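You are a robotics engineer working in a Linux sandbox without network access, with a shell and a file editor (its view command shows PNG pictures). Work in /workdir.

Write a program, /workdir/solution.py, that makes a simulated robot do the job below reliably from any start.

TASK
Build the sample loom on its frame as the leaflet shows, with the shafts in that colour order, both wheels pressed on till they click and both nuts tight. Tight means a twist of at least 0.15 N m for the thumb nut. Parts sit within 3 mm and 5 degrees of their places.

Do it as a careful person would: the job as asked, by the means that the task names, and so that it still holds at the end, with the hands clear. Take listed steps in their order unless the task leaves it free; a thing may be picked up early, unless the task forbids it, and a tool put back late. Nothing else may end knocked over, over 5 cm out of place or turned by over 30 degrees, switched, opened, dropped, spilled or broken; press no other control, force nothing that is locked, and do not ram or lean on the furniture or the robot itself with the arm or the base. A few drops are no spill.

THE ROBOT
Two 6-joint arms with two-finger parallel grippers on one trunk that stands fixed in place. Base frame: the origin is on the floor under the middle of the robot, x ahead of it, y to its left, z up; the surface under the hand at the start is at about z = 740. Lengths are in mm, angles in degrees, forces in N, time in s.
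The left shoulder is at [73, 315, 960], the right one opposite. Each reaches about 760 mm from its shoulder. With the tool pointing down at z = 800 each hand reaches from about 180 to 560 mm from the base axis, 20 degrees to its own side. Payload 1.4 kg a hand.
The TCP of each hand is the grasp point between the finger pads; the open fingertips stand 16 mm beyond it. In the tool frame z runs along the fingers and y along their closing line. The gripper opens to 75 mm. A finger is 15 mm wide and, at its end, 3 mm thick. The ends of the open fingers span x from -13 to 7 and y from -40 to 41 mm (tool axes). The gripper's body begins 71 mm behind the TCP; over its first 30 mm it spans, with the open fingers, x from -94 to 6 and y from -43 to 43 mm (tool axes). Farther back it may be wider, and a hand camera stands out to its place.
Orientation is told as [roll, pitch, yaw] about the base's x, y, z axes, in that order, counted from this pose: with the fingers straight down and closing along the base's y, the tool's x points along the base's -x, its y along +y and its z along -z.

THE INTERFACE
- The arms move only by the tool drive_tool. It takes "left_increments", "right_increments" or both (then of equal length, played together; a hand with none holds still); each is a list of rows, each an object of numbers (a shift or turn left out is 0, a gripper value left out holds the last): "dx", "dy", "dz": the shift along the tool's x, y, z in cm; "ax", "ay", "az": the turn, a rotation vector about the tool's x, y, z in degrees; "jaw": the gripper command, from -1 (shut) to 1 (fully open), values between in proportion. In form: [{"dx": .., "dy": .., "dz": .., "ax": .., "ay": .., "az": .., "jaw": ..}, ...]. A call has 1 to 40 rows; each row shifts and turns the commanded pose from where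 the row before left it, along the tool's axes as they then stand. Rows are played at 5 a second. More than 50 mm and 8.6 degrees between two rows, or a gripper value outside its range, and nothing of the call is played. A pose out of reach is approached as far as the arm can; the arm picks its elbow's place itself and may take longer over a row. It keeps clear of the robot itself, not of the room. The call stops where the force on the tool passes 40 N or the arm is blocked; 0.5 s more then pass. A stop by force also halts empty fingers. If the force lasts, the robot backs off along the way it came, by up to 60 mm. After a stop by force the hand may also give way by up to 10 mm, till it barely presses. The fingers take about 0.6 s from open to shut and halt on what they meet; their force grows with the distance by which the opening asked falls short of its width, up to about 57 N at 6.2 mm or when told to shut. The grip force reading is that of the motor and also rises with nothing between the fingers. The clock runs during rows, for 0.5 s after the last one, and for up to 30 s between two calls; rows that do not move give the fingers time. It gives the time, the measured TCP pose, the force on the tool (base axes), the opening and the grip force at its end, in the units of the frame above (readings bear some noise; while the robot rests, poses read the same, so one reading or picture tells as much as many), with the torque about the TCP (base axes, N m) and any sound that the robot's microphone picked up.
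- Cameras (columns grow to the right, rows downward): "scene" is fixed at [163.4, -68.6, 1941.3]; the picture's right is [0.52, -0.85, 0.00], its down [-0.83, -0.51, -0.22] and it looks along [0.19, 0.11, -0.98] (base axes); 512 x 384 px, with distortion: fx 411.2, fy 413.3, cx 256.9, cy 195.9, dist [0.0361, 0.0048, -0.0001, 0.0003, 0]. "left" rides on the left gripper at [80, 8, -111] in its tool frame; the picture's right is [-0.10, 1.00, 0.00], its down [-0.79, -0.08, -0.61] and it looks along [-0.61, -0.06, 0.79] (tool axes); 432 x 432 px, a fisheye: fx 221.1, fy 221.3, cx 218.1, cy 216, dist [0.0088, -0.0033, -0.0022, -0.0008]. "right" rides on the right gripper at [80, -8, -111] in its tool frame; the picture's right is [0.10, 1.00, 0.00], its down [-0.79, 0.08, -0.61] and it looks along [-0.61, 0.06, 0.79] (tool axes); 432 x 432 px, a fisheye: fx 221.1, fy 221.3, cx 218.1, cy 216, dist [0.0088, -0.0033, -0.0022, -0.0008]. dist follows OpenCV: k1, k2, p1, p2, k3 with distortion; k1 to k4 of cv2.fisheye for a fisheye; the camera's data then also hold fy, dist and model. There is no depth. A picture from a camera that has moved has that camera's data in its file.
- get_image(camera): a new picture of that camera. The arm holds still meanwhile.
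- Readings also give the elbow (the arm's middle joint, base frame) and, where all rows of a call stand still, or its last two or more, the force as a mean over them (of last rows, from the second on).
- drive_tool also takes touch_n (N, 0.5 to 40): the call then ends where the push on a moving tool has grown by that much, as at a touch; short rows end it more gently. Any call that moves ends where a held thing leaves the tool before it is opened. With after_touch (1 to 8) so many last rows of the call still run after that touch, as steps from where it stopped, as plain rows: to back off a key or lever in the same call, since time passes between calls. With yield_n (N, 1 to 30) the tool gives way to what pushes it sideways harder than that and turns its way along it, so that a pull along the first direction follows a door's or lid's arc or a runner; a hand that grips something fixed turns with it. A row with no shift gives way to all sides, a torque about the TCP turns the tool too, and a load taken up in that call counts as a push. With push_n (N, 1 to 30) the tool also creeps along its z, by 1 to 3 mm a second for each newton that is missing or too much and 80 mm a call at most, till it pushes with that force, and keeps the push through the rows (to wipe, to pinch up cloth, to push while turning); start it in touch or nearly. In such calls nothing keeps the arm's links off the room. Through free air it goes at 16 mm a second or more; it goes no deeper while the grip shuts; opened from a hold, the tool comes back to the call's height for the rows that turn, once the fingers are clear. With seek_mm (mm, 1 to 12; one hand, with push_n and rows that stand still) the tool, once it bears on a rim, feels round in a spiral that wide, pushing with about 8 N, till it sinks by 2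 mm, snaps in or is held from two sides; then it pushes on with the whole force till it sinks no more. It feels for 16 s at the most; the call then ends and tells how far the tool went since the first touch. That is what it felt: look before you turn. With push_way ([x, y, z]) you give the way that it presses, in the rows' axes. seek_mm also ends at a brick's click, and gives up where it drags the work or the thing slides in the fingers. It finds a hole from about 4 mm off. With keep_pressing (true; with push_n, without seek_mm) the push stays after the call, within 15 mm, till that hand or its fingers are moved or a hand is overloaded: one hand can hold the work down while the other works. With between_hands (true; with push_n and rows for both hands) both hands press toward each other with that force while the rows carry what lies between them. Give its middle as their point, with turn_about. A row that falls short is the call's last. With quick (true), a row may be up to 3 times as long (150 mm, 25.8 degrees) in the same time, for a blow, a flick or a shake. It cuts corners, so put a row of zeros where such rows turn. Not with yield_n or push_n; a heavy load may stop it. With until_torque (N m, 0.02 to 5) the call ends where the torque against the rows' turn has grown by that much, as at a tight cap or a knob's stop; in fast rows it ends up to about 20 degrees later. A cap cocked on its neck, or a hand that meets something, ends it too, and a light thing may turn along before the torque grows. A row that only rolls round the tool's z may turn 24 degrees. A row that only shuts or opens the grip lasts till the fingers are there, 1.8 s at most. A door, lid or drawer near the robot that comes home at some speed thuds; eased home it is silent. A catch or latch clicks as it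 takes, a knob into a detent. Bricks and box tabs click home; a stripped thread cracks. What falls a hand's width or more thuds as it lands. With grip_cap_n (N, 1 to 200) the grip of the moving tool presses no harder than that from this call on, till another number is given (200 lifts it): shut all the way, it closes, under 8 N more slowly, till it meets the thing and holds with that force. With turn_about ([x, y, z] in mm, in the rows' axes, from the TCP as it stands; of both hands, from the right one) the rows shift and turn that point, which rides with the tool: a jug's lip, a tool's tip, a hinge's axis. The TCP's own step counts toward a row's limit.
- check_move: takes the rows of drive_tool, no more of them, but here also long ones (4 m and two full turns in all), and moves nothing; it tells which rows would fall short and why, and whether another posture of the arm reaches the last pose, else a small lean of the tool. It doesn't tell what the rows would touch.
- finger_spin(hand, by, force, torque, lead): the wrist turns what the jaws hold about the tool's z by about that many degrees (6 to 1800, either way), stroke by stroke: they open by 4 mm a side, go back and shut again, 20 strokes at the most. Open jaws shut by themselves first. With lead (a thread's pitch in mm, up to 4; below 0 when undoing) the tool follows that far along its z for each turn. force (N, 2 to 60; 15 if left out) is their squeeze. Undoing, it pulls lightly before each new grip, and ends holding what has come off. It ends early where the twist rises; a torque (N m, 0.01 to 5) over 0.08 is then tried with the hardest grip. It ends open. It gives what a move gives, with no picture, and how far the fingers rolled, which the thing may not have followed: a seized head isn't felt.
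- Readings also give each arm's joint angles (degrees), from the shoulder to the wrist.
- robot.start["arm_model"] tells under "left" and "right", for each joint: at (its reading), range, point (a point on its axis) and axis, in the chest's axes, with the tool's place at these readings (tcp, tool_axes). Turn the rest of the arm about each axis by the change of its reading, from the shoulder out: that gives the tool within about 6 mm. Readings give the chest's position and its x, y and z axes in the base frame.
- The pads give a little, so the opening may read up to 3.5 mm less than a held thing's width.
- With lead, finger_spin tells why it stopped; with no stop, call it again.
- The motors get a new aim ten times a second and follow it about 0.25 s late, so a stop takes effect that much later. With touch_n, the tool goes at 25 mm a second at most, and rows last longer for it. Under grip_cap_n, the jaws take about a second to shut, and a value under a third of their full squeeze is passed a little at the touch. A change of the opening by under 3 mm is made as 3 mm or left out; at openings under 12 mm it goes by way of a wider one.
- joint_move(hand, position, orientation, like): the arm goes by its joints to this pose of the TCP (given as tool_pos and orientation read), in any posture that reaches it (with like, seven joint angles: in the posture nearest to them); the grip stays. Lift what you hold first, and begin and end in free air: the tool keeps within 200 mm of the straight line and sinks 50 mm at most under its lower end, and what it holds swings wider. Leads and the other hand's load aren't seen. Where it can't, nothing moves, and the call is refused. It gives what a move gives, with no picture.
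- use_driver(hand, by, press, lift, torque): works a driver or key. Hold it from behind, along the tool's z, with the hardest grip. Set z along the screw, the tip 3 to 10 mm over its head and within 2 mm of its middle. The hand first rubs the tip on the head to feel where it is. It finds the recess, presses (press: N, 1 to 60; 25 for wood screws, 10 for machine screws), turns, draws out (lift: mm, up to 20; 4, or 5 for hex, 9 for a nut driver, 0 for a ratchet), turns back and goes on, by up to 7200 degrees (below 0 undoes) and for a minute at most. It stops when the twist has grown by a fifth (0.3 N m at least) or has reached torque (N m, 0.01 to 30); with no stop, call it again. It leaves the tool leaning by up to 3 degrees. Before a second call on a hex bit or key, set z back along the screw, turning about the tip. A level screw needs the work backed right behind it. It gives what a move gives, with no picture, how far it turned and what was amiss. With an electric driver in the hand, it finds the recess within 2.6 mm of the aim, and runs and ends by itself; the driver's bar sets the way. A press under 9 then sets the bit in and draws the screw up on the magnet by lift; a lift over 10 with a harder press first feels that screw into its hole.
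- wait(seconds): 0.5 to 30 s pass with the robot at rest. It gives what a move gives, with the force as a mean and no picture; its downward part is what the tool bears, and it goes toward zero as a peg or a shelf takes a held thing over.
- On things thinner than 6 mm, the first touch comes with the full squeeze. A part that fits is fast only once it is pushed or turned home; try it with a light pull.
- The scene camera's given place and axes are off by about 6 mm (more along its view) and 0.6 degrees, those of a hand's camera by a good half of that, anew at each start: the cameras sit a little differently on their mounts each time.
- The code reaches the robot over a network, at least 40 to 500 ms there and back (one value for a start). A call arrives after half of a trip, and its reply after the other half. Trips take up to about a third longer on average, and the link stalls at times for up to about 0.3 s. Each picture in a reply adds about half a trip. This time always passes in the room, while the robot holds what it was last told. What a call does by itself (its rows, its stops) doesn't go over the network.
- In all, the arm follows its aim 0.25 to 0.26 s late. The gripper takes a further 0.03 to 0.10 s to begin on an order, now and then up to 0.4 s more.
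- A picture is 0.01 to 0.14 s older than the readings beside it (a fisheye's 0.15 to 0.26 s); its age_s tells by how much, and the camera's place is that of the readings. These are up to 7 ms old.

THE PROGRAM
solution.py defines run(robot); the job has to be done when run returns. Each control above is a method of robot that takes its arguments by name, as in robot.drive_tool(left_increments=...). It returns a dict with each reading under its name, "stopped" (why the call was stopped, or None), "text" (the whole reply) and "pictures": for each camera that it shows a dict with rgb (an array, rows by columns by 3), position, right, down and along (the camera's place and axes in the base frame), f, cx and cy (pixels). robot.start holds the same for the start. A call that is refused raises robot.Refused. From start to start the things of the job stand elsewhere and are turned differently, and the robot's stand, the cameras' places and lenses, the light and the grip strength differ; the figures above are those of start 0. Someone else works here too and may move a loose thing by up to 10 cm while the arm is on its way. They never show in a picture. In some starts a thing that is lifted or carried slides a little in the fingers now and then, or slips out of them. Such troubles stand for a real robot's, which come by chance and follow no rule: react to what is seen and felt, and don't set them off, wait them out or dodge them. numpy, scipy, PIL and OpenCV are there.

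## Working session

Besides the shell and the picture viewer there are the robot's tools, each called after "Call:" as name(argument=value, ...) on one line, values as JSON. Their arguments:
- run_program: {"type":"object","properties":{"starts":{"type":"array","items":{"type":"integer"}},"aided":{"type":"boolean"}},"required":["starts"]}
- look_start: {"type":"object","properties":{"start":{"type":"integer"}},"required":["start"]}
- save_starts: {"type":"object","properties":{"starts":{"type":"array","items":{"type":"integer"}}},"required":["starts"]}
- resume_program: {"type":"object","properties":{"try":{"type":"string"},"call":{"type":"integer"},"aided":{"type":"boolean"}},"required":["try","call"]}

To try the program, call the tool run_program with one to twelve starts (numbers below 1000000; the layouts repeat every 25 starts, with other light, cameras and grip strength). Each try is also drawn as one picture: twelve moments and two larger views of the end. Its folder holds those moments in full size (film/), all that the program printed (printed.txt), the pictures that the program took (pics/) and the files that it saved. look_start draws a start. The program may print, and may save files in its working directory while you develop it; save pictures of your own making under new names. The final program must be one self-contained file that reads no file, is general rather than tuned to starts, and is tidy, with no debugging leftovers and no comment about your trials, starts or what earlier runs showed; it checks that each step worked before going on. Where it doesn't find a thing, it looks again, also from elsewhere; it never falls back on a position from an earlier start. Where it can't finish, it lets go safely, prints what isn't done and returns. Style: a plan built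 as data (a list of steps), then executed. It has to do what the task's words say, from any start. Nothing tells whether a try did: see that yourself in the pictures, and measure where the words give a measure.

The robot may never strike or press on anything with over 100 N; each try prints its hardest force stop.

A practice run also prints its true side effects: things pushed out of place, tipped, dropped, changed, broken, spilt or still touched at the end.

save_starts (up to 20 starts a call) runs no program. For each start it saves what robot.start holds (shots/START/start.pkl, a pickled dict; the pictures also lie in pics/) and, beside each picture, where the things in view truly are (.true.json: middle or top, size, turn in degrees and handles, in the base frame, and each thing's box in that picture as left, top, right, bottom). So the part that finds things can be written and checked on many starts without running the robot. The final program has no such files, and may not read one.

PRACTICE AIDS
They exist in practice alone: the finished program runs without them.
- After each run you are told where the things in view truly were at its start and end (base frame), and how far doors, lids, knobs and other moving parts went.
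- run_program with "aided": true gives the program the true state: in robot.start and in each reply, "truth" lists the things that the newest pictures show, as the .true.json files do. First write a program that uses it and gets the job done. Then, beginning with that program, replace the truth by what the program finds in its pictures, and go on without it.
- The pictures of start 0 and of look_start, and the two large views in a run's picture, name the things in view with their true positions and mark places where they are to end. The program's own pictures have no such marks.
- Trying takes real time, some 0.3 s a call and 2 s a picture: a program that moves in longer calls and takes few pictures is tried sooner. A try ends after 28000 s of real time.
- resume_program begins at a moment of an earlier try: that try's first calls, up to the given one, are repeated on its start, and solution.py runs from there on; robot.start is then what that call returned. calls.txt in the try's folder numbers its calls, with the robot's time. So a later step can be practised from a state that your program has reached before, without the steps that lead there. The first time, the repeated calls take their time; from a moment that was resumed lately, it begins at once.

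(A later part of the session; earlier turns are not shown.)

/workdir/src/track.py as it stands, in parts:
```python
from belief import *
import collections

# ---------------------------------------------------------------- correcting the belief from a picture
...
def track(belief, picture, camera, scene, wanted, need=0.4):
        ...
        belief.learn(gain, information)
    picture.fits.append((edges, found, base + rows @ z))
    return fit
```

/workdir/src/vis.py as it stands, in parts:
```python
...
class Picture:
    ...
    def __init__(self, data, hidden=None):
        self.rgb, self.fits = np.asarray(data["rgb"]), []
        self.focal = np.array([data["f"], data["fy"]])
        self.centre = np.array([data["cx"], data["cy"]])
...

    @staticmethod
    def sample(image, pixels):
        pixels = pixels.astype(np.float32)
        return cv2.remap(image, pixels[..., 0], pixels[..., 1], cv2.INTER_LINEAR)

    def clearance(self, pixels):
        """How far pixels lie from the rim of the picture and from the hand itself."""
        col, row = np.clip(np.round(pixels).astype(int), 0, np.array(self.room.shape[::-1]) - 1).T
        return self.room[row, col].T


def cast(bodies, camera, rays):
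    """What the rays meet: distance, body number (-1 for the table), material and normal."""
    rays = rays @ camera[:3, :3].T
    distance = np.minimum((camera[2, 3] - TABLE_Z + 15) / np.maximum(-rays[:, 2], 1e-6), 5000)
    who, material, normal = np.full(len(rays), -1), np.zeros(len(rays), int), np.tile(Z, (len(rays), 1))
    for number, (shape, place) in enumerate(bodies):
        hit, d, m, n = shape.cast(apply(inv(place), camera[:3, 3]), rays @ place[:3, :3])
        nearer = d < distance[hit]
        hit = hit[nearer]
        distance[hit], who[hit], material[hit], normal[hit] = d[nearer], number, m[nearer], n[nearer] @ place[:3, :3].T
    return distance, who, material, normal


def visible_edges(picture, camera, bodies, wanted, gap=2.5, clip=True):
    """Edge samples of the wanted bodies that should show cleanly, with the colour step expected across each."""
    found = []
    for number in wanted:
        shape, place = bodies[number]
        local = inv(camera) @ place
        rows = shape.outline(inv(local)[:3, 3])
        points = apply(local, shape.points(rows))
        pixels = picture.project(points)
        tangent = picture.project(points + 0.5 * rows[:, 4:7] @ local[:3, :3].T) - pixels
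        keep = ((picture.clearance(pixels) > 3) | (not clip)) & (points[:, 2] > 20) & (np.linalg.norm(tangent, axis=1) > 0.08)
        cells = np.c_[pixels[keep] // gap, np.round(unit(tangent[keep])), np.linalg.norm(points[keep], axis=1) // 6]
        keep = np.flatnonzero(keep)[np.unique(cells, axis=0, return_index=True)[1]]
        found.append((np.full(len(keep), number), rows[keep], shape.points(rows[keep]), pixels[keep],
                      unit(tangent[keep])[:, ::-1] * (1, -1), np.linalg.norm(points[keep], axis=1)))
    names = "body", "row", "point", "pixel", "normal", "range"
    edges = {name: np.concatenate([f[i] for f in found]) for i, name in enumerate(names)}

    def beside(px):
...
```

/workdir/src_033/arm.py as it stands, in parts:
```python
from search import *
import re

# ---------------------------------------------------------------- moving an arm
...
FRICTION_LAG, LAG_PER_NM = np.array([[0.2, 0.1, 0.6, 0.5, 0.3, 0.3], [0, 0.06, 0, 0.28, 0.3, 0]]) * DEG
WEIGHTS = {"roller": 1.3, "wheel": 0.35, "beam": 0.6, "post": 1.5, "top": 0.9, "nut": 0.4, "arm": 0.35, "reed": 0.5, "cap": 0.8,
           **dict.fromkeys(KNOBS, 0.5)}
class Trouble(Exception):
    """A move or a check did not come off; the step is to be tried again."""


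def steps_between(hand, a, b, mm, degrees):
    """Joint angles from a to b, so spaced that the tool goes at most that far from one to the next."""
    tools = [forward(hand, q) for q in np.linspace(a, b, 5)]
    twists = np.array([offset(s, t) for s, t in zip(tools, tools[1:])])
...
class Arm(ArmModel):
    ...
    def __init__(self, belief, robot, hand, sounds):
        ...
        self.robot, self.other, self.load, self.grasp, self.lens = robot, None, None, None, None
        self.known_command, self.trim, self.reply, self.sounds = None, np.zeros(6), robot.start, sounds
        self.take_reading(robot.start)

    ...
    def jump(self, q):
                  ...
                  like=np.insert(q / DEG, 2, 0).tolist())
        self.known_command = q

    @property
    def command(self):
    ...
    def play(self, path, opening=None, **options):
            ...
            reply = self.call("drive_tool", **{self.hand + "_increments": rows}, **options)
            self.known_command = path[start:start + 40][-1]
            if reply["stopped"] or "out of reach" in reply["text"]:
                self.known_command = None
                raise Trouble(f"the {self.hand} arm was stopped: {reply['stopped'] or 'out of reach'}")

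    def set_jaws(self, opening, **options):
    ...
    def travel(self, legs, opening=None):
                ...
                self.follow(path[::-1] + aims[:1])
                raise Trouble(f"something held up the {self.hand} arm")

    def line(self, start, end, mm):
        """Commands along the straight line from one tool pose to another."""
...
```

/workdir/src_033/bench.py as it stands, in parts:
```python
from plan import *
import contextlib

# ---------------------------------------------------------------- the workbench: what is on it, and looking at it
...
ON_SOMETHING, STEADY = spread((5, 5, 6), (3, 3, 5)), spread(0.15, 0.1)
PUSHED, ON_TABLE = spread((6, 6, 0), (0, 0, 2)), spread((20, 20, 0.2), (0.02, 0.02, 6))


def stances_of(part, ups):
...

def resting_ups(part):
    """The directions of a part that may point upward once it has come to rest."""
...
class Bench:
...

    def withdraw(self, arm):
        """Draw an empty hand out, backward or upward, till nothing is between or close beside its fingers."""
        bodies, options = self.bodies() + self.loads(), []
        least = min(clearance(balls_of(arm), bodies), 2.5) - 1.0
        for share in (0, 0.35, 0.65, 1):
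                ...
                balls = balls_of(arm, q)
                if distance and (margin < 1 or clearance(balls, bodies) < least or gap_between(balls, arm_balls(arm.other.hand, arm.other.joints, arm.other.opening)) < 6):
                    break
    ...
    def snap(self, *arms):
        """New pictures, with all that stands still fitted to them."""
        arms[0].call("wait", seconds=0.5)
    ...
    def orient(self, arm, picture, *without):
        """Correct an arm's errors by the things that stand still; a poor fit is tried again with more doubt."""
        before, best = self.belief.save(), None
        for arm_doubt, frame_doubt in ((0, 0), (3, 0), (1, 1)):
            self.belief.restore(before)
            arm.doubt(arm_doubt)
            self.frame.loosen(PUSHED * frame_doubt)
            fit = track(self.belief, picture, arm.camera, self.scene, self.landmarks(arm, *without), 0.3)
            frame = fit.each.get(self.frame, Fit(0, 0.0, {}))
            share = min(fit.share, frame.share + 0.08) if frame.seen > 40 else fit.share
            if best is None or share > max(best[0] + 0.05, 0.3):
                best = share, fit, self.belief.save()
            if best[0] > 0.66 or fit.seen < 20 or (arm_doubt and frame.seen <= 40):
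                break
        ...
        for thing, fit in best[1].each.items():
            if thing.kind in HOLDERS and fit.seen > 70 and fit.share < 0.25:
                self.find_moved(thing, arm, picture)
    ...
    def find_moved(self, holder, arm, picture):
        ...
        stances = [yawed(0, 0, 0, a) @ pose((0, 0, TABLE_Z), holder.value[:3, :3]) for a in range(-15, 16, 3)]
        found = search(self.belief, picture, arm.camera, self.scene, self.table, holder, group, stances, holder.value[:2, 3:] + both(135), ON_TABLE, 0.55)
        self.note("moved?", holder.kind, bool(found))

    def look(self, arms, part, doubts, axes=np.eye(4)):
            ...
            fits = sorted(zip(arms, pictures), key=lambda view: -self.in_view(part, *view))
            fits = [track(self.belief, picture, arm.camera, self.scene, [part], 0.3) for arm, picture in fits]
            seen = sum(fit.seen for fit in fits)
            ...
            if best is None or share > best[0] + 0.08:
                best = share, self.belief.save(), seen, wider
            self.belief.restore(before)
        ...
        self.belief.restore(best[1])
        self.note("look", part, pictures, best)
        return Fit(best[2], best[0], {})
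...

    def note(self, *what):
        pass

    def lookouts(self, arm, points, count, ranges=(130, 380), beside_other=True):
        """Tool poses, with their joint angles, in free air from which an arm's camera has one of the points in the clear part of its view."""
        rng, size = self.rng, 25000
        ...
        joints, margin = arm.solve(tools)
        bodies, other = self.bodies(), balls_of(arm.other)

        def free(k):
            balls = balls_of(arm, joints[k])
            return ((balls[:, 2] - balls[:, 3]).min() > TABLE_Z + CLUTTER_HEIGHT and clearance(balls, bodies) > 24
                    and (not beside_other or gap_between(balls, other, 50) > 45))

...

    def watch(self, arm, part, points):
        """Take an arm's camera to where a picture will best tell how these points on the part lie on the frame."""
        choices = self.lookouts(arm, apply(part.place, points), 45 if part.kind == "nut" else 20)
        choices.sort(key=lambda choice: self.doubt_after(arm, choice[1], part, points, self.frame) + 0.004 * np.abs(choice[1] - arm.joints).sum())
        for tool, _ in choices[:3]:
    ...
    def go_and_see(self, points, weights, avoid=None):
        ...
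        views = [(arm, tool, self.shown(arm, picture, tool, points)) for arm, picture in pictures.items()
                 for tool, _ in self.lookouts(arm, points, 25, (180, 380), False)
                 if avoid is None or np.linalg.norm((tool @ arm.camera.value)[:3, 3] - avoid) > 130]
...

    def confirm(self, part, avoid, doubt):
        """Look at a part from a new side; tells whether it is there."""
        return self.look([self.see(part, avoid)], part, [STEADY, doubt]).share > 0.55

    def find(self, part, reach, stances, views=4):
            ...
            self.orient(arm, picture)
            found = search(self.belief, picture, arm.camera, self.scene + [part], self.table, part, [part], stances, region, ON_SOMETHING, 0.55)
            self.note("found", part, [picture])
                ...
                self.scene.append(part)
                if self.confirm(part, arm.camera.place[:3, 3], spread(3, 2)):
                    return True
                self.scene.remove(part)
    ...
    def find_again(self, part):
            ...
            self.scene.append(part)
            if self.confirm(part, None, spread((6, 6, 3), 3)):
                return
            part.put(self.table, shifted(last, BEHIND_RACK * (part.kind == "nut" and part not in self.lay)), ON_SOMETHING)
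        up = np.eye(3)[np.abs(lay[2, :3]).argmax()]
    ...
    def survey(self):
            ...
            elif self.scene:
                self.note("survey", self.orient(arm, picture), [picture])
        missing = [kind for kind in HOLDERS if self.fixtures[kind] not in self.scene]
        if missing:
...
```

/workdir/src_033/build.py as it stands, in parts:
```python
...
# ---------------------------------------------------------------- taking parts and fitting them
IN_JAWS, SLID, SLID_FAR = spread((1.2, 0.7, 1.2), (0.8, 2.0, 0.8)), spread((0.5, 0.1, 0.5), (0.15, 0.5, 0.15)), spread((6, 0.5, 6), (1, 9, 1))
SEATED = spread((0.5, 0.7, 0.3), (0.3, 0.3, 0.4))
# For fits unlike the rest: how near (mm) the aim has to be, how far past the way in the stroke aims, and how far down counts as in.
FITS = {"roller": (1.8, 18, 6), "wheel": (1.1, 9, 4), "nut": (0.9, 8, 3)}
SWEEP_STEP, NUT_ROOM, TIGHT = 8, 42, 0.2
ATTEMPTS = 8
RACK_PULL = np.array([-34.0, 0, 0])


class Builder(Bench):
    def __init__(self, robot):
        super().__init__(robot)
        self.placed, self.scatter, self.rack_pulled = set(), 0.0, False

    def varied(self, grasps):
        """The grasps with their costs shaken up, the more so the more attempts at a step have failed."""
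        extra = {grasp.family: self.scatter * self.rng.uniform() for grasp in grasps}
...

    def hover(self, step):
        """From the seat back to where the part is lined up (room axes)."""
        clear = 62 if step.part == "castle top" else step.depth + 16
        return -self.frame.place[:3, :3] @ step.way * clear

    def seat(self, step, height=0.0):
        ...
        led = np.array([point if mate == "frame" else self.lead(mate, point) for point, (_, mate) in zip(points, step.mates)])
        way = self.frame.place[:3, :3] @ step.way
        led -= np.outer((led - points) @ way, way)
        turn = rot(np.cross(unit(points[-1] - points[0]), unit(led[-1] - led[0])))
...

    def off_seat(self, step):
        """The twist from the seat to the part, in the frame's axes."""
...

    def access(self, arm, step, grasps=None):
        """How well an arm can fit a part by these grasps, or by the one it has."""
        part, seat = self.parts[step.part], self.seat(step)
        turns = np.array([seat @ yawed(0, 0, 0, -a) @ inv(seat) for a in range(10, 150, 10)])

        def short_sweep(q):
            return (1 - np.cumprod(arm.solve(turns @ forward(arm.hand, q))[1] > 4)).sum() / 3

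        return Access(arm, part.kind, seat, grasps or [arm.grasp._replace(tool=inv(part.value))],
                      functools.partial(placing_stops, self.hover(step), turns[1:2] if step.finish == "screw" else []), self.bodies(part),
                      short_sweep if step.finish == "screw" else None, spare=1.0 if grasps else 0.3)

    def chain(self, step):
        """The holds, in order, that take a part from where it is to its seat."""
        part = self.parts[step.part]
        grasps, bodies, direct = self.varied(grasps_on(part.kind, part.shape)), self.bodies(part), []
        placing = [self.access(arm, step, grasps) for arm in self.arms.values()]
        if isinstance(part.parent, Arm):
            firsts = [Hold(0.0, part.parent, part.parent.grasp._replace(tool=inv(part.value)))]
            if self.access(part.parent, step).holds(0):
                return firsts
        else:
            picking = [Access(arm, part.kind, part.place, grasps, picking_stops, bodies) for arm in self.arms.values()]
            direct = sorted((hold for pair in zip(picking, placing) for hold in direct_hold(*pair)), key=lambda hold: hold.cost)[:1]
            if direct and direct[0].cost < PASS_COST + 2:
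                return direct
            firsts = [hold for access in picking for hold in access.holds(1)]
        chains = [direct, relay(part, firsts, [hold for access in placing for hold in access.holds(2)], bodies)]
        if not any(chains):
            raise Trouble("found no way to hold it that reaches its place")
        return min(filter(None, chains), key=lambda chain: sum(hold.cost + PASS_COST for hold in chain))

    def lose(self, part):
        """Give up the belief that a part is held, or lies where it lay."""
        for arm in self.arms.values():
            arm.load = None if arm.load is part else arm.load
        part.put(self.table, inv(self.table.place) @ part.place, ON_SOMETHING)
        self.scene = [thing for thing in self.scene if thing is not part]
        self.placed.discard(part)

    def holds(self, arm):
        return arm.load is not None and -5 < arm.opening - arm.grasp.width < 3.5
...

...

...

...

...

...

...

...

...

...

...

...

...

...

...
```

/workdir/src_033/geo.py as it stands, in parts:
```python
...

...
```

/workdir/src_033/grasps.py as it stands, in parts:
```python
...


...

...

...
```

```bash
cd /workdir; cat > /tmp/e.py <<'EOF'
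from rep import *
rep('geo','import cv2\nimport numpy as np\n','''"""Builds the sample loom with two arms, steering by the hand cameras against a model of the kit."""
import collections
import contextlib
import functools
import itertools
import re

import cv2
import numpy as np
from scipy.spatial.distance import cdist
''')
rep('track','import collections\n','','    picture.fits.append((edges, found, base + rows @ z))\n','    picture.fits.append((edges, found, base + rows @ z))  #dev\n')
rep('hand','import functools\nfrom scipy.spatial.distance import cdist\n','')
rep('vis','        self.rgb, self.fits = np.asarray(data["rgb"]), []\n','        self.rgb = np.asarray(data["rgb"])\n        self.fits = []  #dev\n')
rep('shapes','''axis=0, return_index=True)[1]]

    def _along''','''axis=0, return_index=True)[1]]
        size = self.hi - self.lo
        stout = (size.min(1) > 6) & (self.material != MATERIALS.index("hole"))
        self.core = np.linspace(self.lo + size * (0.5 - 0.4 * (size > 25)), self.hi - size * (0.5 - 0.4 * (size > 25)), 9)[:, stout].reshape(-1, 3)

    def _along''')
rep('search','import itertools\n','','    picture.share = best[0]\n','    picture.share = best[0]  #dev\n')
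between('search','    others = [(thing.shape','    picture.share','''    others = [(thing.shape, thing.place) for thing in scene if thing not in group and thing.kind not in ("tray", "rack")]

    def vacant(place):
        return clearance(moved_balls(place, np.vstack([as_balls(root.shape.skin, -4), as_balls(root.shape.core, -1)])), others) > 0

    places = likely_places(picture, inv(table.value) @ camera.place, root, group, stances, region)
    for place in itertools.islice((p for p in places if vacant(table.value @ p)), 6):
        root.put(table, place, sigma, pose(turn=place[:3, :3].T))
        fit = track(belief, picture, camera, scene, group, need)
        share = fit.share * fit.seen / (fit.seen + 3)
        if share > best[0] and vacant(root.place):
            best = share, belief.save(), fit
        belief.restore(before)
''')
rep('arm','import re\n','',
'''is to be tried again."""
''','''is to be tried again."""


class Slip(Trouble):
    """What a hand held has left its jaws."""
''',
'''WEIGHTS = {''','''EXACT_ROWS = 100
WEIGHTS = {''',
'''        self.known_command, self.trim, self.reply, self.sounds = None, np.zeros(6), robot.start, sounds
''','''        self.known_command, self.rows, self.trim, self.reply, self.sounds = None, 0, np.zeros(6), robot.start, sounds
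''',
'''        self.known_command = q

''','''        self.known_command, self.rows = q, 0

    def refresh(self):
        """Small errors add up over many rows; a joint move on the spot clears them."""
        if self.rows > EXACT_ROWS:
            with contextlib.suppress(Trouble):
                self.jump(self.command)

''',
'''            self.known_command = path[start:start + 40][-1]
''','''            self.known_command, self.rows = path[start:start + 40][-1], self.rows + len(rows)
''',
'''                raise Trouble(f"the {self.hand} arm was stopped: {reply['stopped'] or 'out of reach'}")
''','''                if "left the tool" in (reply["stopped"] or ""):
                    raise Slip(f"it slipped out of the {self.hand} hand")
                raise Trouble(f"the {self.hand} arm was stopped: {reply['stopped'] or 'out of reach'}")
''',
'''                raise Trouble(f"something held up the {self.hand} arm")
''','''                raise Trouble(f"something held up the {self.hand} arm")
        self.refresh()
''')
rep('grasps','''# tool: its pose on the part; depth: how far the part reaches between the fingers; back: the way out (tool axes).
Grasp = collections.namedtuple("Grasp", "tool width cost family depth back", defaults=[-Z])
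''','''BACK_OFF, JAW_ROOM = 50.0, 16.0
# tool: its pose on the part; depth: how far the part reaches between the fingers; back: the way out (tool axes);
# room: how much wider than the part the jaws come in; run: from how far back they come.
Grasp = collections.namedtuple("Grasp", "tool width cost family depth back room run", defaults=[-Z, JAW_ROOM, BACK_OFF])
''',
'''for z in (130, 90, 55, 20)],''','''for z in (130, 90, 55, 20)] + [((0, 0, -12), X, 50, 2.5)],''',
'''    "cap": [((0, y, 27), X, 14, abs(y) / 50) for y in (0, -25, 25)]
    + [((0, y, 9)''','''    "cap": [((0, y, 9), X, 24, abs(y) / 50) for y in (0, -30, 30)]
    + [((0, y, 9)''',
'BITES = {3: 1.2, 6: 0.5,','BITES = {3: 3.0, 6: 0.8,',
'hand_balls(width + 6)), body, 3) > 2.4','hand_balls(width + 10)), body, 5) > 4.4')
between('grasps','def nut_grasps','@functools','''def nut_grasp(lean, floor=6.5, bite=8.0):
    """From above at a lean: the fingertips stay floor above the nut's foot and reach a bite beyond its axis."""
    tool, outline = pose(turn=rot(-Y * lean * DEG) @ POINTING_DOWN), np.linspace(FINGER_SECTIONS[0], FINGER_SECTIONS[1], 57)
    pad = apply(tool, [(x, 0, z) for z, low, high, _ in outline for x in np.linspace(low, high, 60)])
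    rise = floor - pad[:, 2].min()
    level = pad[np.abs(pad[:, 2] + rise - 12) < 0.5, 0]
    bite = min(bite, np.ptp(level) / 2)
    ahead = level.max() - bite if lean >= 0 else level.min() + bite
    cost = abs(lean) / 60 + 0.25 * (floor - 4) + max(8 - bite, 0) ** 2 / 9
    return Grasp(shifted(tool, (-ahead, 0, rise)), 28, cost, (lean // 12, floor), 15, tool[2, :3])


''')
rep('grasps','''        return nut_grasps()
''','''        return sorted(itertools.starmap(nut_grasp, itertools.product(range(-64, 65, 4), (4, 6.5), (8, 5.5))), key=lambda grasp: grasp.cost)
''')
rep('plan','BACK_OFF, LIFT, JAW_ROOM, RELEASE_ROOM, PASS_COST = 50.0, 45.0, 16.0, 6.5, 5.0','LIFT, RELEASE_ROOM, PASS_COST = 45.0, 6.5, 5.0',
'''def picking_stops(tool, back):''','''def picking_stops(tool, back, room=JAW_ROOM, run=BACK_OFF):''',
'''    return [(tool, JAW_ROOM), (backed(tool, BACK_OFF, back), JAW_ROOM), (shifted(tool, Z * LIFT), 0)]''',
'''    return [(backed(tool, distance, back), room) for distance in (0, run, run / 2)] + [(shifted(tool, Z * LIFT), 0)]''',
'''                    if gap > self.least and cost + 4 / gap - 0.4 < best[0]:
                        gap =''','''                    if gap > self.least and cost + 9 / gap - 0.9 < best[0]:
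                        gap =''',
'''                if gap > self.least and cost + 4 / gap - 0.4 < best[0]:
                    best = cost + 4 / gap - 0.4,''','''                if gap > self.least and cost + 9 / gap - 0.9 < best[0]:
                    best = cost + 9 / gap - 0.9,''')
rep('bench','import contextlib\n','')
EOF
PYTHONPATH=. python3 /tmp/e.py; cat > /tmp/a.py <<'EOF'
import sys; sys.path.insert(0,'/workdir')
from t8 import *
S=kit_shapes()
for k in ('roller','wheel','beam','post','top','arm','reed','cap','red','nut'): 
    G=grasps_on(k,S[k]);print(k,len(G),len({g.family for g in G}),len(S[k].core),S[k].distance(S[k].core).max().round(1))
for l in (-48,-24,0,24,48):
    for f,bi in ((4,8),(4,5.5),(6.5,8)):
        g=nut_grasp(l,f,bi);print(l,f,bi,apply(inv(g.tool),(0,0,11.5)),round(g.cost,2),end=' | ')
    print()
EOF
python3 /tmp/a.py
```

```text
roller 238 63 36 2.0
wheel 576 144 9 3.1
beam 1752 464 9 -9.0
post 1512 432 63 -4.0
top 2140 616 36 -3.9
arm 1412 374 45 -2.6
reed 1176 306 36 -4.0
cap 1840 498 18 -6.8
red 1212 323 54 -4.0
nut 132 24 18 1.8
-48 4 8 [-3.7  0.  10.7] 0.8 | -48 4 5.5 [-2.   0.  12.5] 1.49 | -48 6.5 8 [-7.1  0.  10.6] 1.43 | 
-24 4 8 [-1.9  0.  11. ] 0.4 | -24 4 5.5 [ 0.4  0.  12. ] 1.09 | -24 6.5 8 [-2.2  0.  13.6] 1.02 | 
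0 4 8 [-7.9  0.   8.5] 0.0 | 0 4 5.5 [-10.4   0.    8.5] 0.69 | 0 6.5 8 [-5.7  0.  11. ] 0.62 | 
24 4 8 [-3.   0.  11.6] 0.4 | 24 4 5.5 [-5.3  0.  12.6] 1.09 | 24 6.5 8 [-1.4  0.  13.6] 1.03 | 
48 4 8 [ 0.2  0.  10.7] 0.8 | 48 4 5.5 [-1.5  0.  12.5] 1.49 | 48 6.5 8 [ 2.1  0.  12.3] 1.97 | 
```

```bash
cd /workdir; cat > /tmp/e.py <<'EOF'
from rep import *
between('shapes','        size = self.hi - self.lo\n        stout','\n    def _along','''        size, middle = self.hi - self.lo, (self.lo + self.hi) / 2
        stout, length = (size.min(1) > 6) & (self.material != MATERIALS.index("hole")), size * np.eye(3)[size.argmax(1)]
        self.core = np.vstack([(middle + part * length)[stout] for part in np.linspace(-0.35, 0.35, 8)])
''')
between('grasps','def nut_grasp','@functools','''def nut_grasp(lean, floor=6.5):
    """From above at a lean, with the fingertips floor above the nut's foot and its disc well within the pads."""
    tool, outline = pose(turn=rot(-Y * lean * DEG) @ POINTING_DOWN), np.linspace(FINGER_SECTIONS[0], FINGER_SECTIONS[1], 57)
    pad = np.array([(x, 0, z) for z, low, high, _ in outline for x in np.linspace(low, high, 60)])
    ahead, _, up = apply(tool, pad).T
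    level = np.abs(up - up.min() + floor - 12) < 0.5
    bite = min(7.5, np.ptp(ahead[level]) / 2)
    axis = np.clip(ahead[level][np.abs(pad[level, 0] + 2).argmin()], ahead[level].min() + bite, ahead[level].max() - bite)
    cost = abs(lean) / 60 + 0.25 * (floor - 4) + (7.5 - bite) / 4
    return Grasp(shifted(tool, (-axis, 0, floor - up.min())), 28, cost, (lean // 12, floor), 15, tool[2, :3])


''')
rep('grasps','(4, 6.5), (8, 5.5)))','(4, 6.5)))')
EOF
PYTHONPATH=. python3 /tmp/e.py; sed -i 's/for f,bi in ((4,8),(4,5.5),(6.5,8)):/for f in (4,6.5):/; s/nut_grasp(l,f,bi);print(l,f,bi,/nut_grasp(l,f);print(l,f,/' /tmp/a.py; python3 /tmp/a.py | tail -8; python3 t14.py "[0,1,2,3,4,5,6,7,8,9,10,11,16,17,18,19,20,21,22,24]"
```

```text
cap 1840 498 16 -6.8
red 1212 323 48 -3.6
nut 66 24 16 -2.0
-48 4 [-3.4  0.  11. ] 0.8 | -48 6.5 [-6.8  0.  11. ] 1.43 | 
-24 4 [-2.1  0.  10.8] 0.4 | -24 6.5 [-2.3  0.  13.5] 1.02 | 
0 4 [-2.1  0.   8.5] 0.0 | 0 6.5 [-2.  0. 11.] 0.62 | 
24 4 [-1.8  0.  11. ] 0.4 | 24 6.5 [-1.7  0.  13.7] 1.02 | 
48 4 [-0.1  0.  11. ] 0.8 | 48 6.5 [ 2.1  0.  12.3] 1.85 | 
0 [432.   0.] l c= 5.8 36,4 1s | l c=10.6 36,4 1s
1 [482. -50.] l c= 7.0 36,4 1s | NONE pick l[] r[] place l[48, 60] r[12, 24, 36, 48, 60]
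2 [ 482. -100.] l c= 7.4 36,4 2s | NONE pick l[] r[] place l[60] r[-36, -24, 12, 24, 36, 48, 60]
3 [ 430. -115.] l c= 6.7 36,4 2s | NONE pick l[] r[] place l[60] r[-36, -24, -12, 12, 24, 36, 48, 60]
4 [ 382. -100.] l c= 6.1 24,4 2s | l c=12.6 48,4 1s
5 [ 432. -100.] l c= 6.6 36,4 2s | NONE pick l[-24, 24, 36, 48] r[] place l[60] r[-36, -24, -12, 12, 24, 36, 48, 60]
6 [432. -50.] l c= 6.2 24,4 2s | l c= 9.8 48,4 1s
7 [ 432. -150.] l c= 7.1 36,4 2s | NONE pick l[-24, 24, 36, 48] r[] place l[] r[12, 24, 36, 48, 60]
8 [432. -50.] l c= 6.3 36,4 1s | l c=11.0 48,4 1s
9 [ 432. -150.] l c= 7.1 36,4 2s | NONE pick l[24, 36, 48] r[] place l[] r[12, 24, 36, 48, 60]
10 [382.   0.] l c= 5.4 24,4 2s | l c= 7.6 36,4 1s
11 [ 482. -150.] l c= 7.8 48,4 1s | NONE pick l[] r[] place l[] r[12, 24, 36, 48, 60]
16 [ 432. -150.] l c= 7.1 36,4 2s | NONE pick l[] r[] place l[] r[12, 24, 36, 48, 60]
17 [ 479. -107.] l c= 7.4 36,4 1s | NONE pick l[24, 36, 48] r[] place l[] r[-36, -24, 12, 24, 36, 48, 60]
18 [ 382. -100.] l c= 6.0 24,4 2s | l c=10.3 48,4 1s
19 [382. -50.] l c= 5.8 24,4 2s | l c= 8.9 48,4 1s
20 [ 432. -100.] l c= 6.6 36,4 1s | NONE pick l[24, 36, 48] r[] place l[60] r[-36, -24, -12, 12, 24, 36, 48, 60]
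21 [ 432. -150.] l c= 7.1 36,4 2s | NONE pick l[36] r[] place l[] r[12, 24, 36, 48, 60]
22 [432.   0.] l c= 5.8 36,4 1s | l c= 8.4 48,4 1s
24 [ 382. -150.] l c= 6.4 36,4 2s | NONE pick l[12, 24] r[] place l[60] r[-60, -48, -36, -24, -12, 0, 12, 24, 36, 48, 60]
```

```bash
cd /workdir; cat > /tmp/a.py <<'EOF'
import sys; sys.path.insert(0,'/workdir')
from t8 import *
from strays import STRAY
for s in STRAY:
    b=layout(s);b.fixtures['leaflet'].value=b.frame.value@yawed(248,-40,0)@LEAFLET_LEAN
    for st in PLAN[:14]: b.parts[st.part].put(b.frame,st.seat,spread(1,1))
    nut=b.parts['left nut'];nut.value=pose(STRAY[s]);G=grasps_on('nut',nut.shape);arm=b.arms['left']
    def f(bodies,**k):
        A=Access(arm,'nut',nut.place,G,functools.partial(picking_stops,**k),bodies,spare=0.6 if k else 1);H=A.holds(1)
        return f'{sorted({h.grasp.family[0]*12 for h in H})} {min([h.cost for h in H],default=0):.1f}'
    out=[f(b.bodies(nut)[-2:]),f(b.bodies(nut)),f(b.bodies(nut),room=11,run=30),f(b.bodies(nut,b.fixtures['leaflet']))]
    b.fixtures['rack'].value=shifted(b.fixtures['rack'].value,RACK_PULL);nut.value=shifted(nut.value,-RACK_PULL);out.append(f(b.bodies(nut)))
    print(s,nut.place[:2,3],b.frame.place[:2,3],*out,sep=' | ',flush=True)
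EOF
python3 /tmp/a.py
```

```text
0 | [576. 190.] | [432.   0.] | [-48, -36, -24, -12, 0, 12, 24, 36, 48] 0.8 | [-12, 0, 12, 24, 36, 48] 2.2 | [-12, 0, 12, 24, 36, 48] 2.2 | [-12, 0, 12, 24, 36, 48] 2.2 | [-24, -12, 0, 12, 24, 36, 48] 1.0
1 | [678.6 276.3] | [482. -50.] | [24, 36, 48] 2.5 | [] 0.0 | [] 0.0 | [] 0.0 | [36] 4.2
2 | [712.6 173.5] | [ 482. -100.] | [36, 48] 3.1 | [] 0.0 | [] 0.0 | [] 0.0 | [] 0.0
3 | [599.6 272.9] | [ 430. -115.] | [-48, -36, -24, -12, 0, 12, 24, 36, 48] 2.0 | [] 0.0 | [] 0.0 | [] 0.0 | [-48, -36, -24, -12, 0, 12, 24, 36, 48] 2.0
4 | [582.2 178.1] | [ 382. -100.] | [-48, -36, -24, -12, 0, 12, 24, 36, 48] 1.9 | [-48, -36, -24, -12, 0, 12, 24, 36, 48] 2.0 | [-48, -36, -24, -12, 0, 12, 24, 36, 48] 2.0 | [-48, -36, -24, -12, 0, 12, 24, 36, 48] 2.0 | [-48, -36, -24, -12, 0, 12, 24, 36, 48] 2.0
5 | [647. 282.] | [ 432. -100.] | [-48, -36, -24, 24, 36, 48] 2.4 | [-24, 24, 36, 48] 2.4 | [-36, -24, 24, 36, 48] 2.4 | [-24, 24, 36, 48] 2.4 | [-36, -24, 24, 36, 48] 2.4
6 | [646. 328.] | [432. -50.] | [-48, -36, -24, 24, 36, 48] 2.4 | [-24, 24, 36, 48] 2.4 | [-24, 24, 36, 48] 2.4 | [-24, 24, 36, 48] 2.4 | [-36, -24, 24, 36, 48] 2.4
7 | [617.5 198.6] | [ 432. -150.] | [-48, -36, -24, 12, 24, 36, 48] 2.3 | [-24, 24, 36, 48] 2.3 | [-36, -24, 12, 24, 36, 48] 2.3 | [-24, 24, 36, 48] 2.3 | [-48, -36, -24, 24, 36, 48] 2.3
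8 | [634.  272.8] | [432. -50.] | [-48, -36, -24, 24, 36, 48] 2.3 | [24, 36, 48] 2.4 | [-24, 24, 36, 48] 2.4 | [24, 36, 48] 2.4 | [-36, -24, 24, 36, 48] 2.4
9 | [659.8 194. ] | [ 432. -150.] | [24, 36, 48] 2.4 | [24, 36, 48] 2.8 | [24, 36, 48] 2.7 | [24, 36, 48] 2.8 | [24, 36, 48] 2.8
10 | [562. 193.] | [382.   0.] | [-48, -36, -24, -12, 0, 12, 24, 36, 48] 1.8 | [0, 12, 24, 36, 48] 1.9 | [0, 12, 24, 36, 48] 1.8 | [0, 12, 24, 36, 48] 1.9 | [-36, -24, -12, 0, 12, 24, 36, 48] 1.8
11 | [690.6  91.3] | [ 482. -150.] | [36, 48] 3.0 | [] 0.0 | [] 0.0 | [] 0.0 | [] 0.0
16 | [697.1 105.4] | [ 432. -150.] | [36, 48] 3.1 | [] 0.0 | [] 0.0 | [] 0.0 | [36, 48] 3.4
17 | [625.  70.] | [ 479. -107.] | [24, 36, 48] 1.1 | [24, 36, 48] 2.9 | [24, 36, 48] 2.8 | [24, 36, 48] 2.9 | [24, 36, 48] 2.8
18 | [584. 241.] | [ 382. -100.] | [-48, -36, -24, -12, 0, 12, 24, 36, 48] 1.9 | [-24, -12, 0, 12, 24, 36, 48] 2.0 | [-24, -12, 0, 12, 24, 36, 48] 2.0 | [-24, -12, 0, 12, 24, 36, 48] 2.0 | [-36, -24, -12, 0, 12, 24, 36, 48] 1.9
19 | [563.7 141.9] | [382. -50.] | [-48, -36, -24, -12, 0, 12, 24, 36, 48] 1.9 | [-36, -24, -12, 0, 12, 24, 36, 48] 1.9 | [-36, -24, -12, 0, 12, 24, 36, 48] 1.9 | [-36, -24, -12, 0, 12, 24, 36, 48] 1.9 | [-48, -36, -24, -12, 0, 12, 24, 36, 48] 1.9
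20 | [637.1 269.7] | [ 432. -100.] | [-48, -36, 24, 36, 48] 2.3 | [24, 36, 48] 2.3 | [-24, 24, 36, 48] 2.3 | [24, 36, 48] 2.3 | [-36, 24, 36, 48] 2.3
21 | [622.  18.] | [ 432. -150.] | [36, 48] 2.5 | [36] 4.0 | [36] 3.4 | [36] 4.0 | [36, 48] 4.0
22 | [655. 222.] | [432.   0.] | [24, 36, 48] 2.4 | [24, 36, 48] 2.5 | [24, 36, 48] 2.5 | [24, 36, 48] 2.5 | [24, 36, 48] 2.5
24 | [564.7 155.4] | [ 382. -150.] | [-48, -36, -24, -12, 0, 12, 24, 36, 48] 1.9 | [12, 24] 5.5 | [-12, 0, 12, 24, 36] 5.0 | [12, 24] 5.5 | [-48, -36, -24, -12, 0, 12, 24, 36, 48] 1.9
```

```bash
cd /workdir; cat > /tmp/a.py <<'EOF'
import sys; sys.path.insert(0,'/workdir')
from t8 import *
from strays import STRAY
for s in (1,2,3,11,16,21):
    b=layout(s);b.fixtures['leaflet'].value=b.frame.value@yawed(248,-40,0)@LEAFLET_LEAN
    for st in PLAN[:14]: b.parts[st.part].put(b.frame,st.seat,spread(1,1))
    nut=b.parts['left nut'];nut.value=pose(STRAY[s]);G=grasps_on('nut',nut.shape);arm=b.arms['left'];nut.put(b.table,nut.place,spread(1,1));rack=b.fixtures['rack']
    def f(bodies,**k):
        A=Access(arm,'nut',nut.place,G,functools.partial(picking_stops,**k),bodies,spare=0.6 if k else 1);H=A.holds(1)
        return f'{min([h.cost for h in H],default=0):.1f}'
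    print(s,nut.place[:2,3],rack.place[:2,3],'no arms',f(b.bodies(nut,b.parts['left beater arm'],b.parts['right beater arm'])),'no rack',f(b.bodies(nut,rack)),'no frame',f(b.bodies(nut,b.frame,b.parts['back beam'])))
    v=rack.value
    for dy in (0,30,-20):
        o=[]
        for dx in (0,-20,-30,-40,-50,-60,-80,-100):
            rack.value=shifted(v,(dx,dy,0));o.append(f(b.bodies(nut)))
        print('   dy',dy,*o,flush=True)
EOF
python3 /tmp/a.py
```

```text
1 [678.6 278. ] [355. 294.] no arms 2.5 no rack 0.0 no frame 0.0
   dy 0 0.0 0.0 4.1 4.1 4.1 4.1 4.1 3.3
   dy 30 0.0 3.0 3.0 3.0 3.0 3.0 3.5 3.0
   dy -20 0.0 4.6 4.1 3.6 3.3 3.3 3.3 3.3
2 [712.6 174.7] [333. 222.] no arms 0.0 no rack 3.9 no frame 0.0
   dy 0 0.0 0.0 0.0 0.0 0.0 4.4 3.2 3.1
   dy 30 0.0 0.0 0.0 0.0 0.0 4.0 3.1 3.1
   dy -20 0.0 0.0 0.0 0.0 0.0 5.4 3.3 3.1
3 [599.6 273.5] [284. 240.] no arms 2.2 no rack 3.0 no frame 0.0
   dy 0 0.0 2.1 2.1 2.0 2.1 2.1 2.1 2.0
   dy 30 0.0 2.2 2.2 2.1 2.1 2.1 2.1 2.1
   dy -20 3.0 2.0 2.0 2.0 2.0 2.0 2.0 2.0
11 [690.6  91.9] [342. 174.] no arms 0.0 no rack 3.3 no frame 0.0
   dy 0 0.0 0.0 0.0 0.0 0.0 0.0 4.7 3.2
   dy 30 0.0 0.0 0.0 0.0 0.0 0.0 4.7 3.2
   dy -20 0.0 0.0 0.0 0.0 0.0 0.0 4.7 3.2
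16 [697.1 107.2] [282. 192.] no arms 0.0 no rack 3.4 no frame 0.0
   dy 0 0.0 4.6 3.4 3.4 3.1 3.1 3.1 3.1
   dy 30 6.0 4.7 3.4 3.3 3.1 3.1 3.1 3.1
   dy -20 0.0 5.0 3.4 3.4 3.1 3.1 3.1 3.1
21 [622.  18.] [292. 172.] no arms 4.0 no rack 3.1 no frame 3.0
   dy 0 4.0 4.0 4.0 4.0 3.9 3.2 2.8 2.8
   dy 30 4.0 4.0 4.0 4.0 3.9 3.2 2.8 2.8
   dy -20 4.0 6.4 6.0 4.7 3.9 3.1 2.8 2.8
```

```bash
cd /workdir; ls shots | tr '\n' ' '; python3 - <<'EOF'
import cv2,json,numpy as np
T=[]
for s in (1,2,4,7,11,13,16,19,24):
    try: im=cv2.imread(f'shots/{s}/pics/000_scene.png');c=json.load(open(f'shots/{s}/pics/000_scene.json'))
    except Exception as e: print(s,e);continue
    c=c.get('camera',c)
    R=np.array([c['right'],c['down'],c['along']]);xs,ys=np.meshgrid(np.arange(1000,-1000,-5.),np.arange(1000,0,-5.))
    P=np.stack([ys,xs,np.full_like(xs,740)],-1)-c['position'];p=P@R.T;u=p[...,:2]/p[...,2:];r2=(u**2).sum(-1,keepdims=True);u=u*(1+c['dist'][0]*r2)*c['f']+(c['cx'],c['cy'])
    o=cv2.remap(im,u[...,0].astype('f'),u[...,1].astype('f'),1)
    cv2.rectangle(o,((1000-650)//5,(1000-540)//5),((1000+700)//5,(1000-200)//5),(0,0,255),1);cv2.putText(o,str(s),(4,14),0,.5,(0,255,255),1);T.append(o)
while len(T)%3:T.append(T[0]*0)
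cv2.imwrite('v/a.png',np.vstack([np.hstack(T[i:i+3]) for i in range(0,len(T),3)]))
EOF
grep -h pulled runs/0*/log.txt
```

```text
0 1 10 11 12 13 14 15 16 17 18 19 2 20 21 22 23 24 3 4 5 6 7 8 9 1435  3914s pulled [-12.2   1.2   0.5   0.1   0.1  -0.4]
1300  3257s pulled [-27.1 -10.3  -0.5  -0.2   0.1   3. ]
1082  2280s pulled [-33.4  -0.6   0.1  -0.1  -0.    2. ]
```

View /workdir/v/a.png

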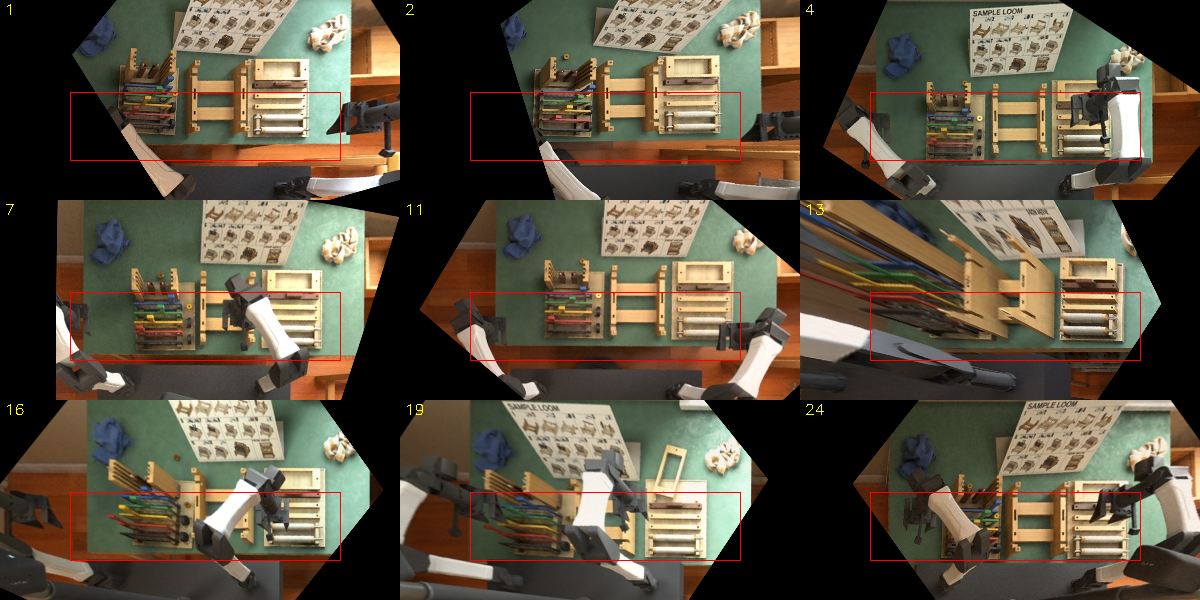

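```bash
cd /workdir; cat > /tmp/e.py <<'EOF'
from rep import *
rep('bench',
'''PUSHED, ON_TABLE = spread((6, 6, 0), (0, 0, 2)), spread((20, 20, 0.2), (0.02, 0.02, 6))
''','''PUSHED, ON_TABLE = spread((6, 6, 0), (0, 0, 2)), spread((20, 20, 0.2), (0.02, 0.02, 6))
ABSENT, PRESENT = 0.38, 0.53
''',
'''def resting_ups(part):''','''def resting_doubts(part, shift, turn):
    """Doubts about a part that rests on something, a little one and a wider one, and the level axes that they hold for."""
    tilt = 1.0 if np.ptp(apply(part.place, part.shape.skin)[:, 2]) > 60 or isinstance(part.parent, Arm) else 0.3
    doubts = [spread((s, s, s * tilt), (t * tilt, t * tilt, t)) for s, t in ((1, 1), (shift, turn))]
    return doubts, pose(part.shape.bounds.mean(0), part.place[:3, :3].T)


def resting_ups(part):''',
'''    def withdraw(self, arm):''','''    def open_jaws(self, arm, *without):
        """Part the jaws as far as there is room, and stop pushing."""
        bodies, widths = self.bodies(*without), np.minimum(arm.opening + np.array([JAW_ROOM + 1, 14, 11, RELEASE_ROOM + 1.5]), 75)
        rooms = [clearance(as_balls(apply(arm.place, np.vstack(finger_points(width, 8)))), bodies, 3) for width in widths]
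        arm.load = None
        arm.play([arm.command, arm.q, arm.q], next(w for w, room in zip(widths, rooms) if room >= rooms[-1] - 0.5), grip_cap_n=200)

    def withdraw(self, arm):''',
'''        bodies, options = self.bodies() + self.loads(), []
''','''        bodies, other, options = self.bodies() + self.loads(), arm_balls(arm.other.hand, arm.other.joints, arm.other.opening), []
''',
'gap_between(balls, arm_balls(arm.other.hand, arm.other.joints, arm.other.opening)) < 6','gap_between(balls, other) < 6',
'''        """New pictures, with all that stands still fitted to them."""''','''        """New pictures from the arms' cameras, once these have come to rest."""''',
'self.landmarks(arm, *without), 0.3)','self.landmarks(arm, *without), 0.35)',
'max(best[0] + 0.05, 0.3)','max(best[0] + 0.05, 0.35)',
'if best[0] > 0.66 or','if best[0] > 0.68 or',
'fit.seen > 70 and fit.share < 0.25','fit.seen > 70 and fit.share < 0.3',
'''        found = search(self.belief, picture, arm.camera, self.scene, self.table, holder, group, stances, holder.value[:2, 3:] + both(135), ON_TABLE, 0.55)
        self.note("moved?", holder.kind, bool(found))
''','''        region = holder.value[:2, 3:] + both(135)
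        search(self.belief, picture, arm.camera, self.scene, self.table, holder, group, stances, region, ON_TABLE, 0.6)
        self.note("moved?", holder.kind, picture.share)
''',
'''        before, best = self.belief.save(), None
        for wider, doubt in enumerate(doubts):
''','''        before, best = self.belief.save(), None
        for doubt in doubts:
''',
'self.scene, [part], 0.3) for arm','self.scene, [part], ABSENT) for arm',
'best = share, self.belief.save(), seen, wider','best = share, self.belief.save(), seen',
'self.note("look", part, pictures, best)','self.note("look", part, pictures, (*best, doubt is not doubts[0]))',
'''    def note(self, *what):
        pass

''','''    def note(self, *what):  #dev
        pass  #dev
  #dev
''',
'''    def lookouts(self, arm, points, count, ranges=(130, 380), beside_other=True):
        """Tool poses, with their joint angles, in free air from which an arm's camera has one of the points in the clear part of its view."""''',
'''    def lookouts(self, arm, points, count, ranges, shunned=()):
        """Tool poses, with their joint angles, clear of the shunned sets of balls, from which an arm's camera has one of the points in view."""''',
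'''        bodies, other = self.bodies(), balls_of(arm.other)

        def free''','''        bodies = self.bodies()

        def free''',
'(not beside_other or gap_between(balls, other, 50) > 45))','all(gap_between(balls, other, 45) > 40 for other in shunned))',
'''    def watch(self, arm, part, points):
        """Take an arm's camera to where a picture will best tell how these points on the part lie on the frame."""
        choices = self.lookouts(arm, apply(part.place, points), 45 if part.kind == "nut" else 20)
''','''    def watch(self, arm, part, points, way):
        """Take an arm's camera to where it will best tell how points on a part lie on the frame, out of the other arm's way (tool poses)."""
        shunned = [balls_of(arm.other, q) for q in [None, *arm.other.solve(np.array(way))[0]]]
        choices = self.lookouts(arm, apply(part.place, points), 45 if part.kind == "nut" else 20, (130, 380), shunned)
''',
'(180, 380), False)','(180, 380))',
'''    def confirm(self, part, avoid, doubt):
        """Look at a part from a new side; tells whether it is there."""
        return self.look([self.see(part, avoid)], part, [STEADY, doubt]).share > 0.55
''','''    def confirm(self, part, avoid=None, shift=6):
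        """Look at a part from a new side, and from another if that leaves doubt; tells whether it is there."""
        for _ in range(2):
            arm, before = self.see(part, avoid), part.value
            share = self.look([arm], part, *resting_doubts(part, shift, 3)).share
            if not ABSENT - 0.08 < share < PRESENT:
                break
            avoid, part.value = arm.camera.place[:3, 3], before
        return share >= PRESENT

    def stand_level(self, part):
        """Set a nut that was found about upright square on what lies under it."""
        place = inv(self.table.place) @ part.place
        if part.kind == "nut" and place[2, 2] > 0.9:
            floor = cast(self.bodies(part), pose(part.place[:3, 3] + 10 * Z), -Z[None])[0][0]
            if abs(floor - 10) < 5:
                part.put(self.table, pose(place[:3, 3] - Z * (floor - 10)), LYING_STILL)
''',
'''region, ON_SOMETHING, 0.55)''','''region, ON_SOMETHING, PRESENT)''',
'''                if self.confirm(part, arm.camera.place[:3, 3], spread(3, 2)):
                    return True''','''                if self.confirm(part, arm.camera.place[:3, 3], 3):
                    self.stand_level(part)
                    return True''',
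'''            if self.confirm(part, None, spread((6, 6, 3), 3)):
                return
''','''            if self.confirm(part):
                return self.stand_level(part)
''',
'''                self.note("survey", self.orient(arm, picture), [picture])
''','''                fit = self.orient(arm, picture)  #dev
                self.note("survey", fit, [picture])
                #final self.orient(arm, picture)
''')
EOF
PYTHONPATH=. python3 /tmp/e.py
cat > /tmp/e.py <<'EOF'
from rep import *
between('build','IN_JAWS, SLID','    def varied','''IN_JAWS, SLID, SLID_FAR = spread((1.2, 0.7, 1.2), (0.8, 2.0, 0.8)), spread((0.5, 0.1, 0.5), (0.15, 0.5, 0.15)), spread((6, 0.5, 6), (1, 9, 1))
SEATED = spread((0.5, 0.7, 0.3), (0.3, 0.3, 0.4))
# For fits unlike the rest: how near (mm) the aim has to be, how far past the way in the stroke aims, and how far down counts as in.
FITS = {"roller": (1.8, 18, 6), "wheel": (1.1, 9, 4), "nut": (0.9, 8, 3)}
THREAD, SWEEP_STEP, NUT_ROOM, TIGHT = 5.0, 8, 42, 0.2
ATTEMPTS, REPEATS, INSECURE = 9, 4, 100.0
RACK_PULLS, OUT_OF_PLACE = (0, 32, 50, 70, 95, 115), 30
WORK_AREA = np.array([(-165, -620), (180, 640)])


class Builder(Bench):
    def __init__(self, robot):
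        super().__init__(robot)
        self.placed, self.vouched, self.scatter, self.rack_stood = set(), set(), 0.0, None

''')
between('build','    def access(self','    def holds(self, arm)','''    def access(self, arm, step, grasps=None):
        """How well an arm can fit a part by these grasps, or by the one it has."""
        part, screwed = self.parts[step.part], step.finish == "screw"
        seat = self.seat(step, THREAD * screwed)
        turns = np.array([seat @ yawed(0, 0, 0, -a) @ inv(seat) for a in range(10, 150, 10)])

        def short_sweep(q):
            return (1 - np.cumprod(arm.solve(turns @ forward(arm.hand, q))[1] > 4)).sum() / 5

        return Access(arm, part.kind, seat, grasps or [arm.grasp._replace(tool=inv(part.value))],
                      functools.partial(placing_stops, self.hover(step) - Z * THREAD * screwed, turns[1:2] if screwed else []),
                      self.bodies(part), short_sweep if screwed else None, spare=1.0 if grasps else 0.3)

    def picking(self, part, place, grasps, snug=False):
        """How well each arm can take a part from a place; snug, with less room all round."""
        room, run, spare = (9.0, 36.0, 0.6) if snug else (JAW_ROOM, BACK_OFF, 1.0)
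        grasps, stops = [g._replace(room=room, run=run) for g in grasps], functools.partial(picking_stops, room=room, run=run)
        return [Access(arm, part.kind, place, grasps, stops, self.bodies(part), spare=spare) for arm in self.arms.values()]

    def chain(self, step):
        """The holds, in order, that take a part from where it is to its seat; none if it has to be laid down first."""
        part = self.parts[step.part]
        grasps, bodies = self.varied(grasps_on(part.kind, part.shape)), self.bodies(part)
        placing = [self.access(arm, step, grasps) for arm in self.arms.values()]

        def passed_on(firsts):
            return [] if part.kind == "nut" else relay(part, firsts, [hold for access in placing for hold in access.holds(2)], bodies)

        if isinstance(part.parent, Arm):
            held = [Hold(0.0, part.parent, part.parent.grasp._replace(tool=inv(part.value)))]
            usable = held if self.access(part.parent, step).holds(0) else []
            return (held[0].grasp.cost < INSECURE and usable) or passed_on(held) or usable
        firsts = []
        for snug in (False, True):
            picking = self.picking(part, part.place, grasps, snug)
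            direct = direct_holds(picking, placing)
            if direct and direct[0].cost < PASS_COST + 4:
                return direct
            firsts += [hold for access in picking for hold in access.holds(1)]
            chains = [chain for chain in (direct, passed_on(firsts)) if chain]
            if chains:
                return min(chains, key=lambda chain: sum(hold.cost + PASS_COST for hold in chain))
        if not firsts:
            raise Trouble("found no way to take hold of it")
        return [min(firsts, key=lambda hold: hold.cost)]

    def lose(self, part):
        """Give up the belief that a part is held, or lies where it lay."""
        for arm in self.arms.values():
            arm.load = None if arm.load is part else arm.load
        part.put(self.table, inv(self.table.place) @ part.place, ON_SOMETHING)
        self.scene = [thing for thing in self.scene if thing is not part]
        self.placed.discard(part)
        self.vouched.discard(part)

''')
between('build','    def holds(self, arm)','    def misses(self','''    @staticmethod
    def grips(arm, grasp):
        return -5 < arm.opening - grasp.width < 3.5

    def check_grip(self, arm, grasp):
        if not self.grips(arm, grasp):
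            raise Trouble(f"the {arm.hand} hand does not hold it")

    def look_held(self, arm, *helpers, doubt=SLID):
        """Look at what a hand holds; if it is not seen as expected, search for it between the pads."""
        self.check_grip(arm, arm.grasp)
        fit = self.look([arm, *helpers], arm.load, [doubt, SLID_FAR], inv(arm.load.value))
        if fit.seen > 25 and fit.share < ABSENT + 0.05:
            self.find_in_hand(arm, max(fit.share + 0.2, PRESENT))

    def find_in_hand(self, arm, need):
        """Search for a part that has slid down or swung round between the pads; tells whether it was found."""
        part, (picture,) = arm.load, self.snap(arm)
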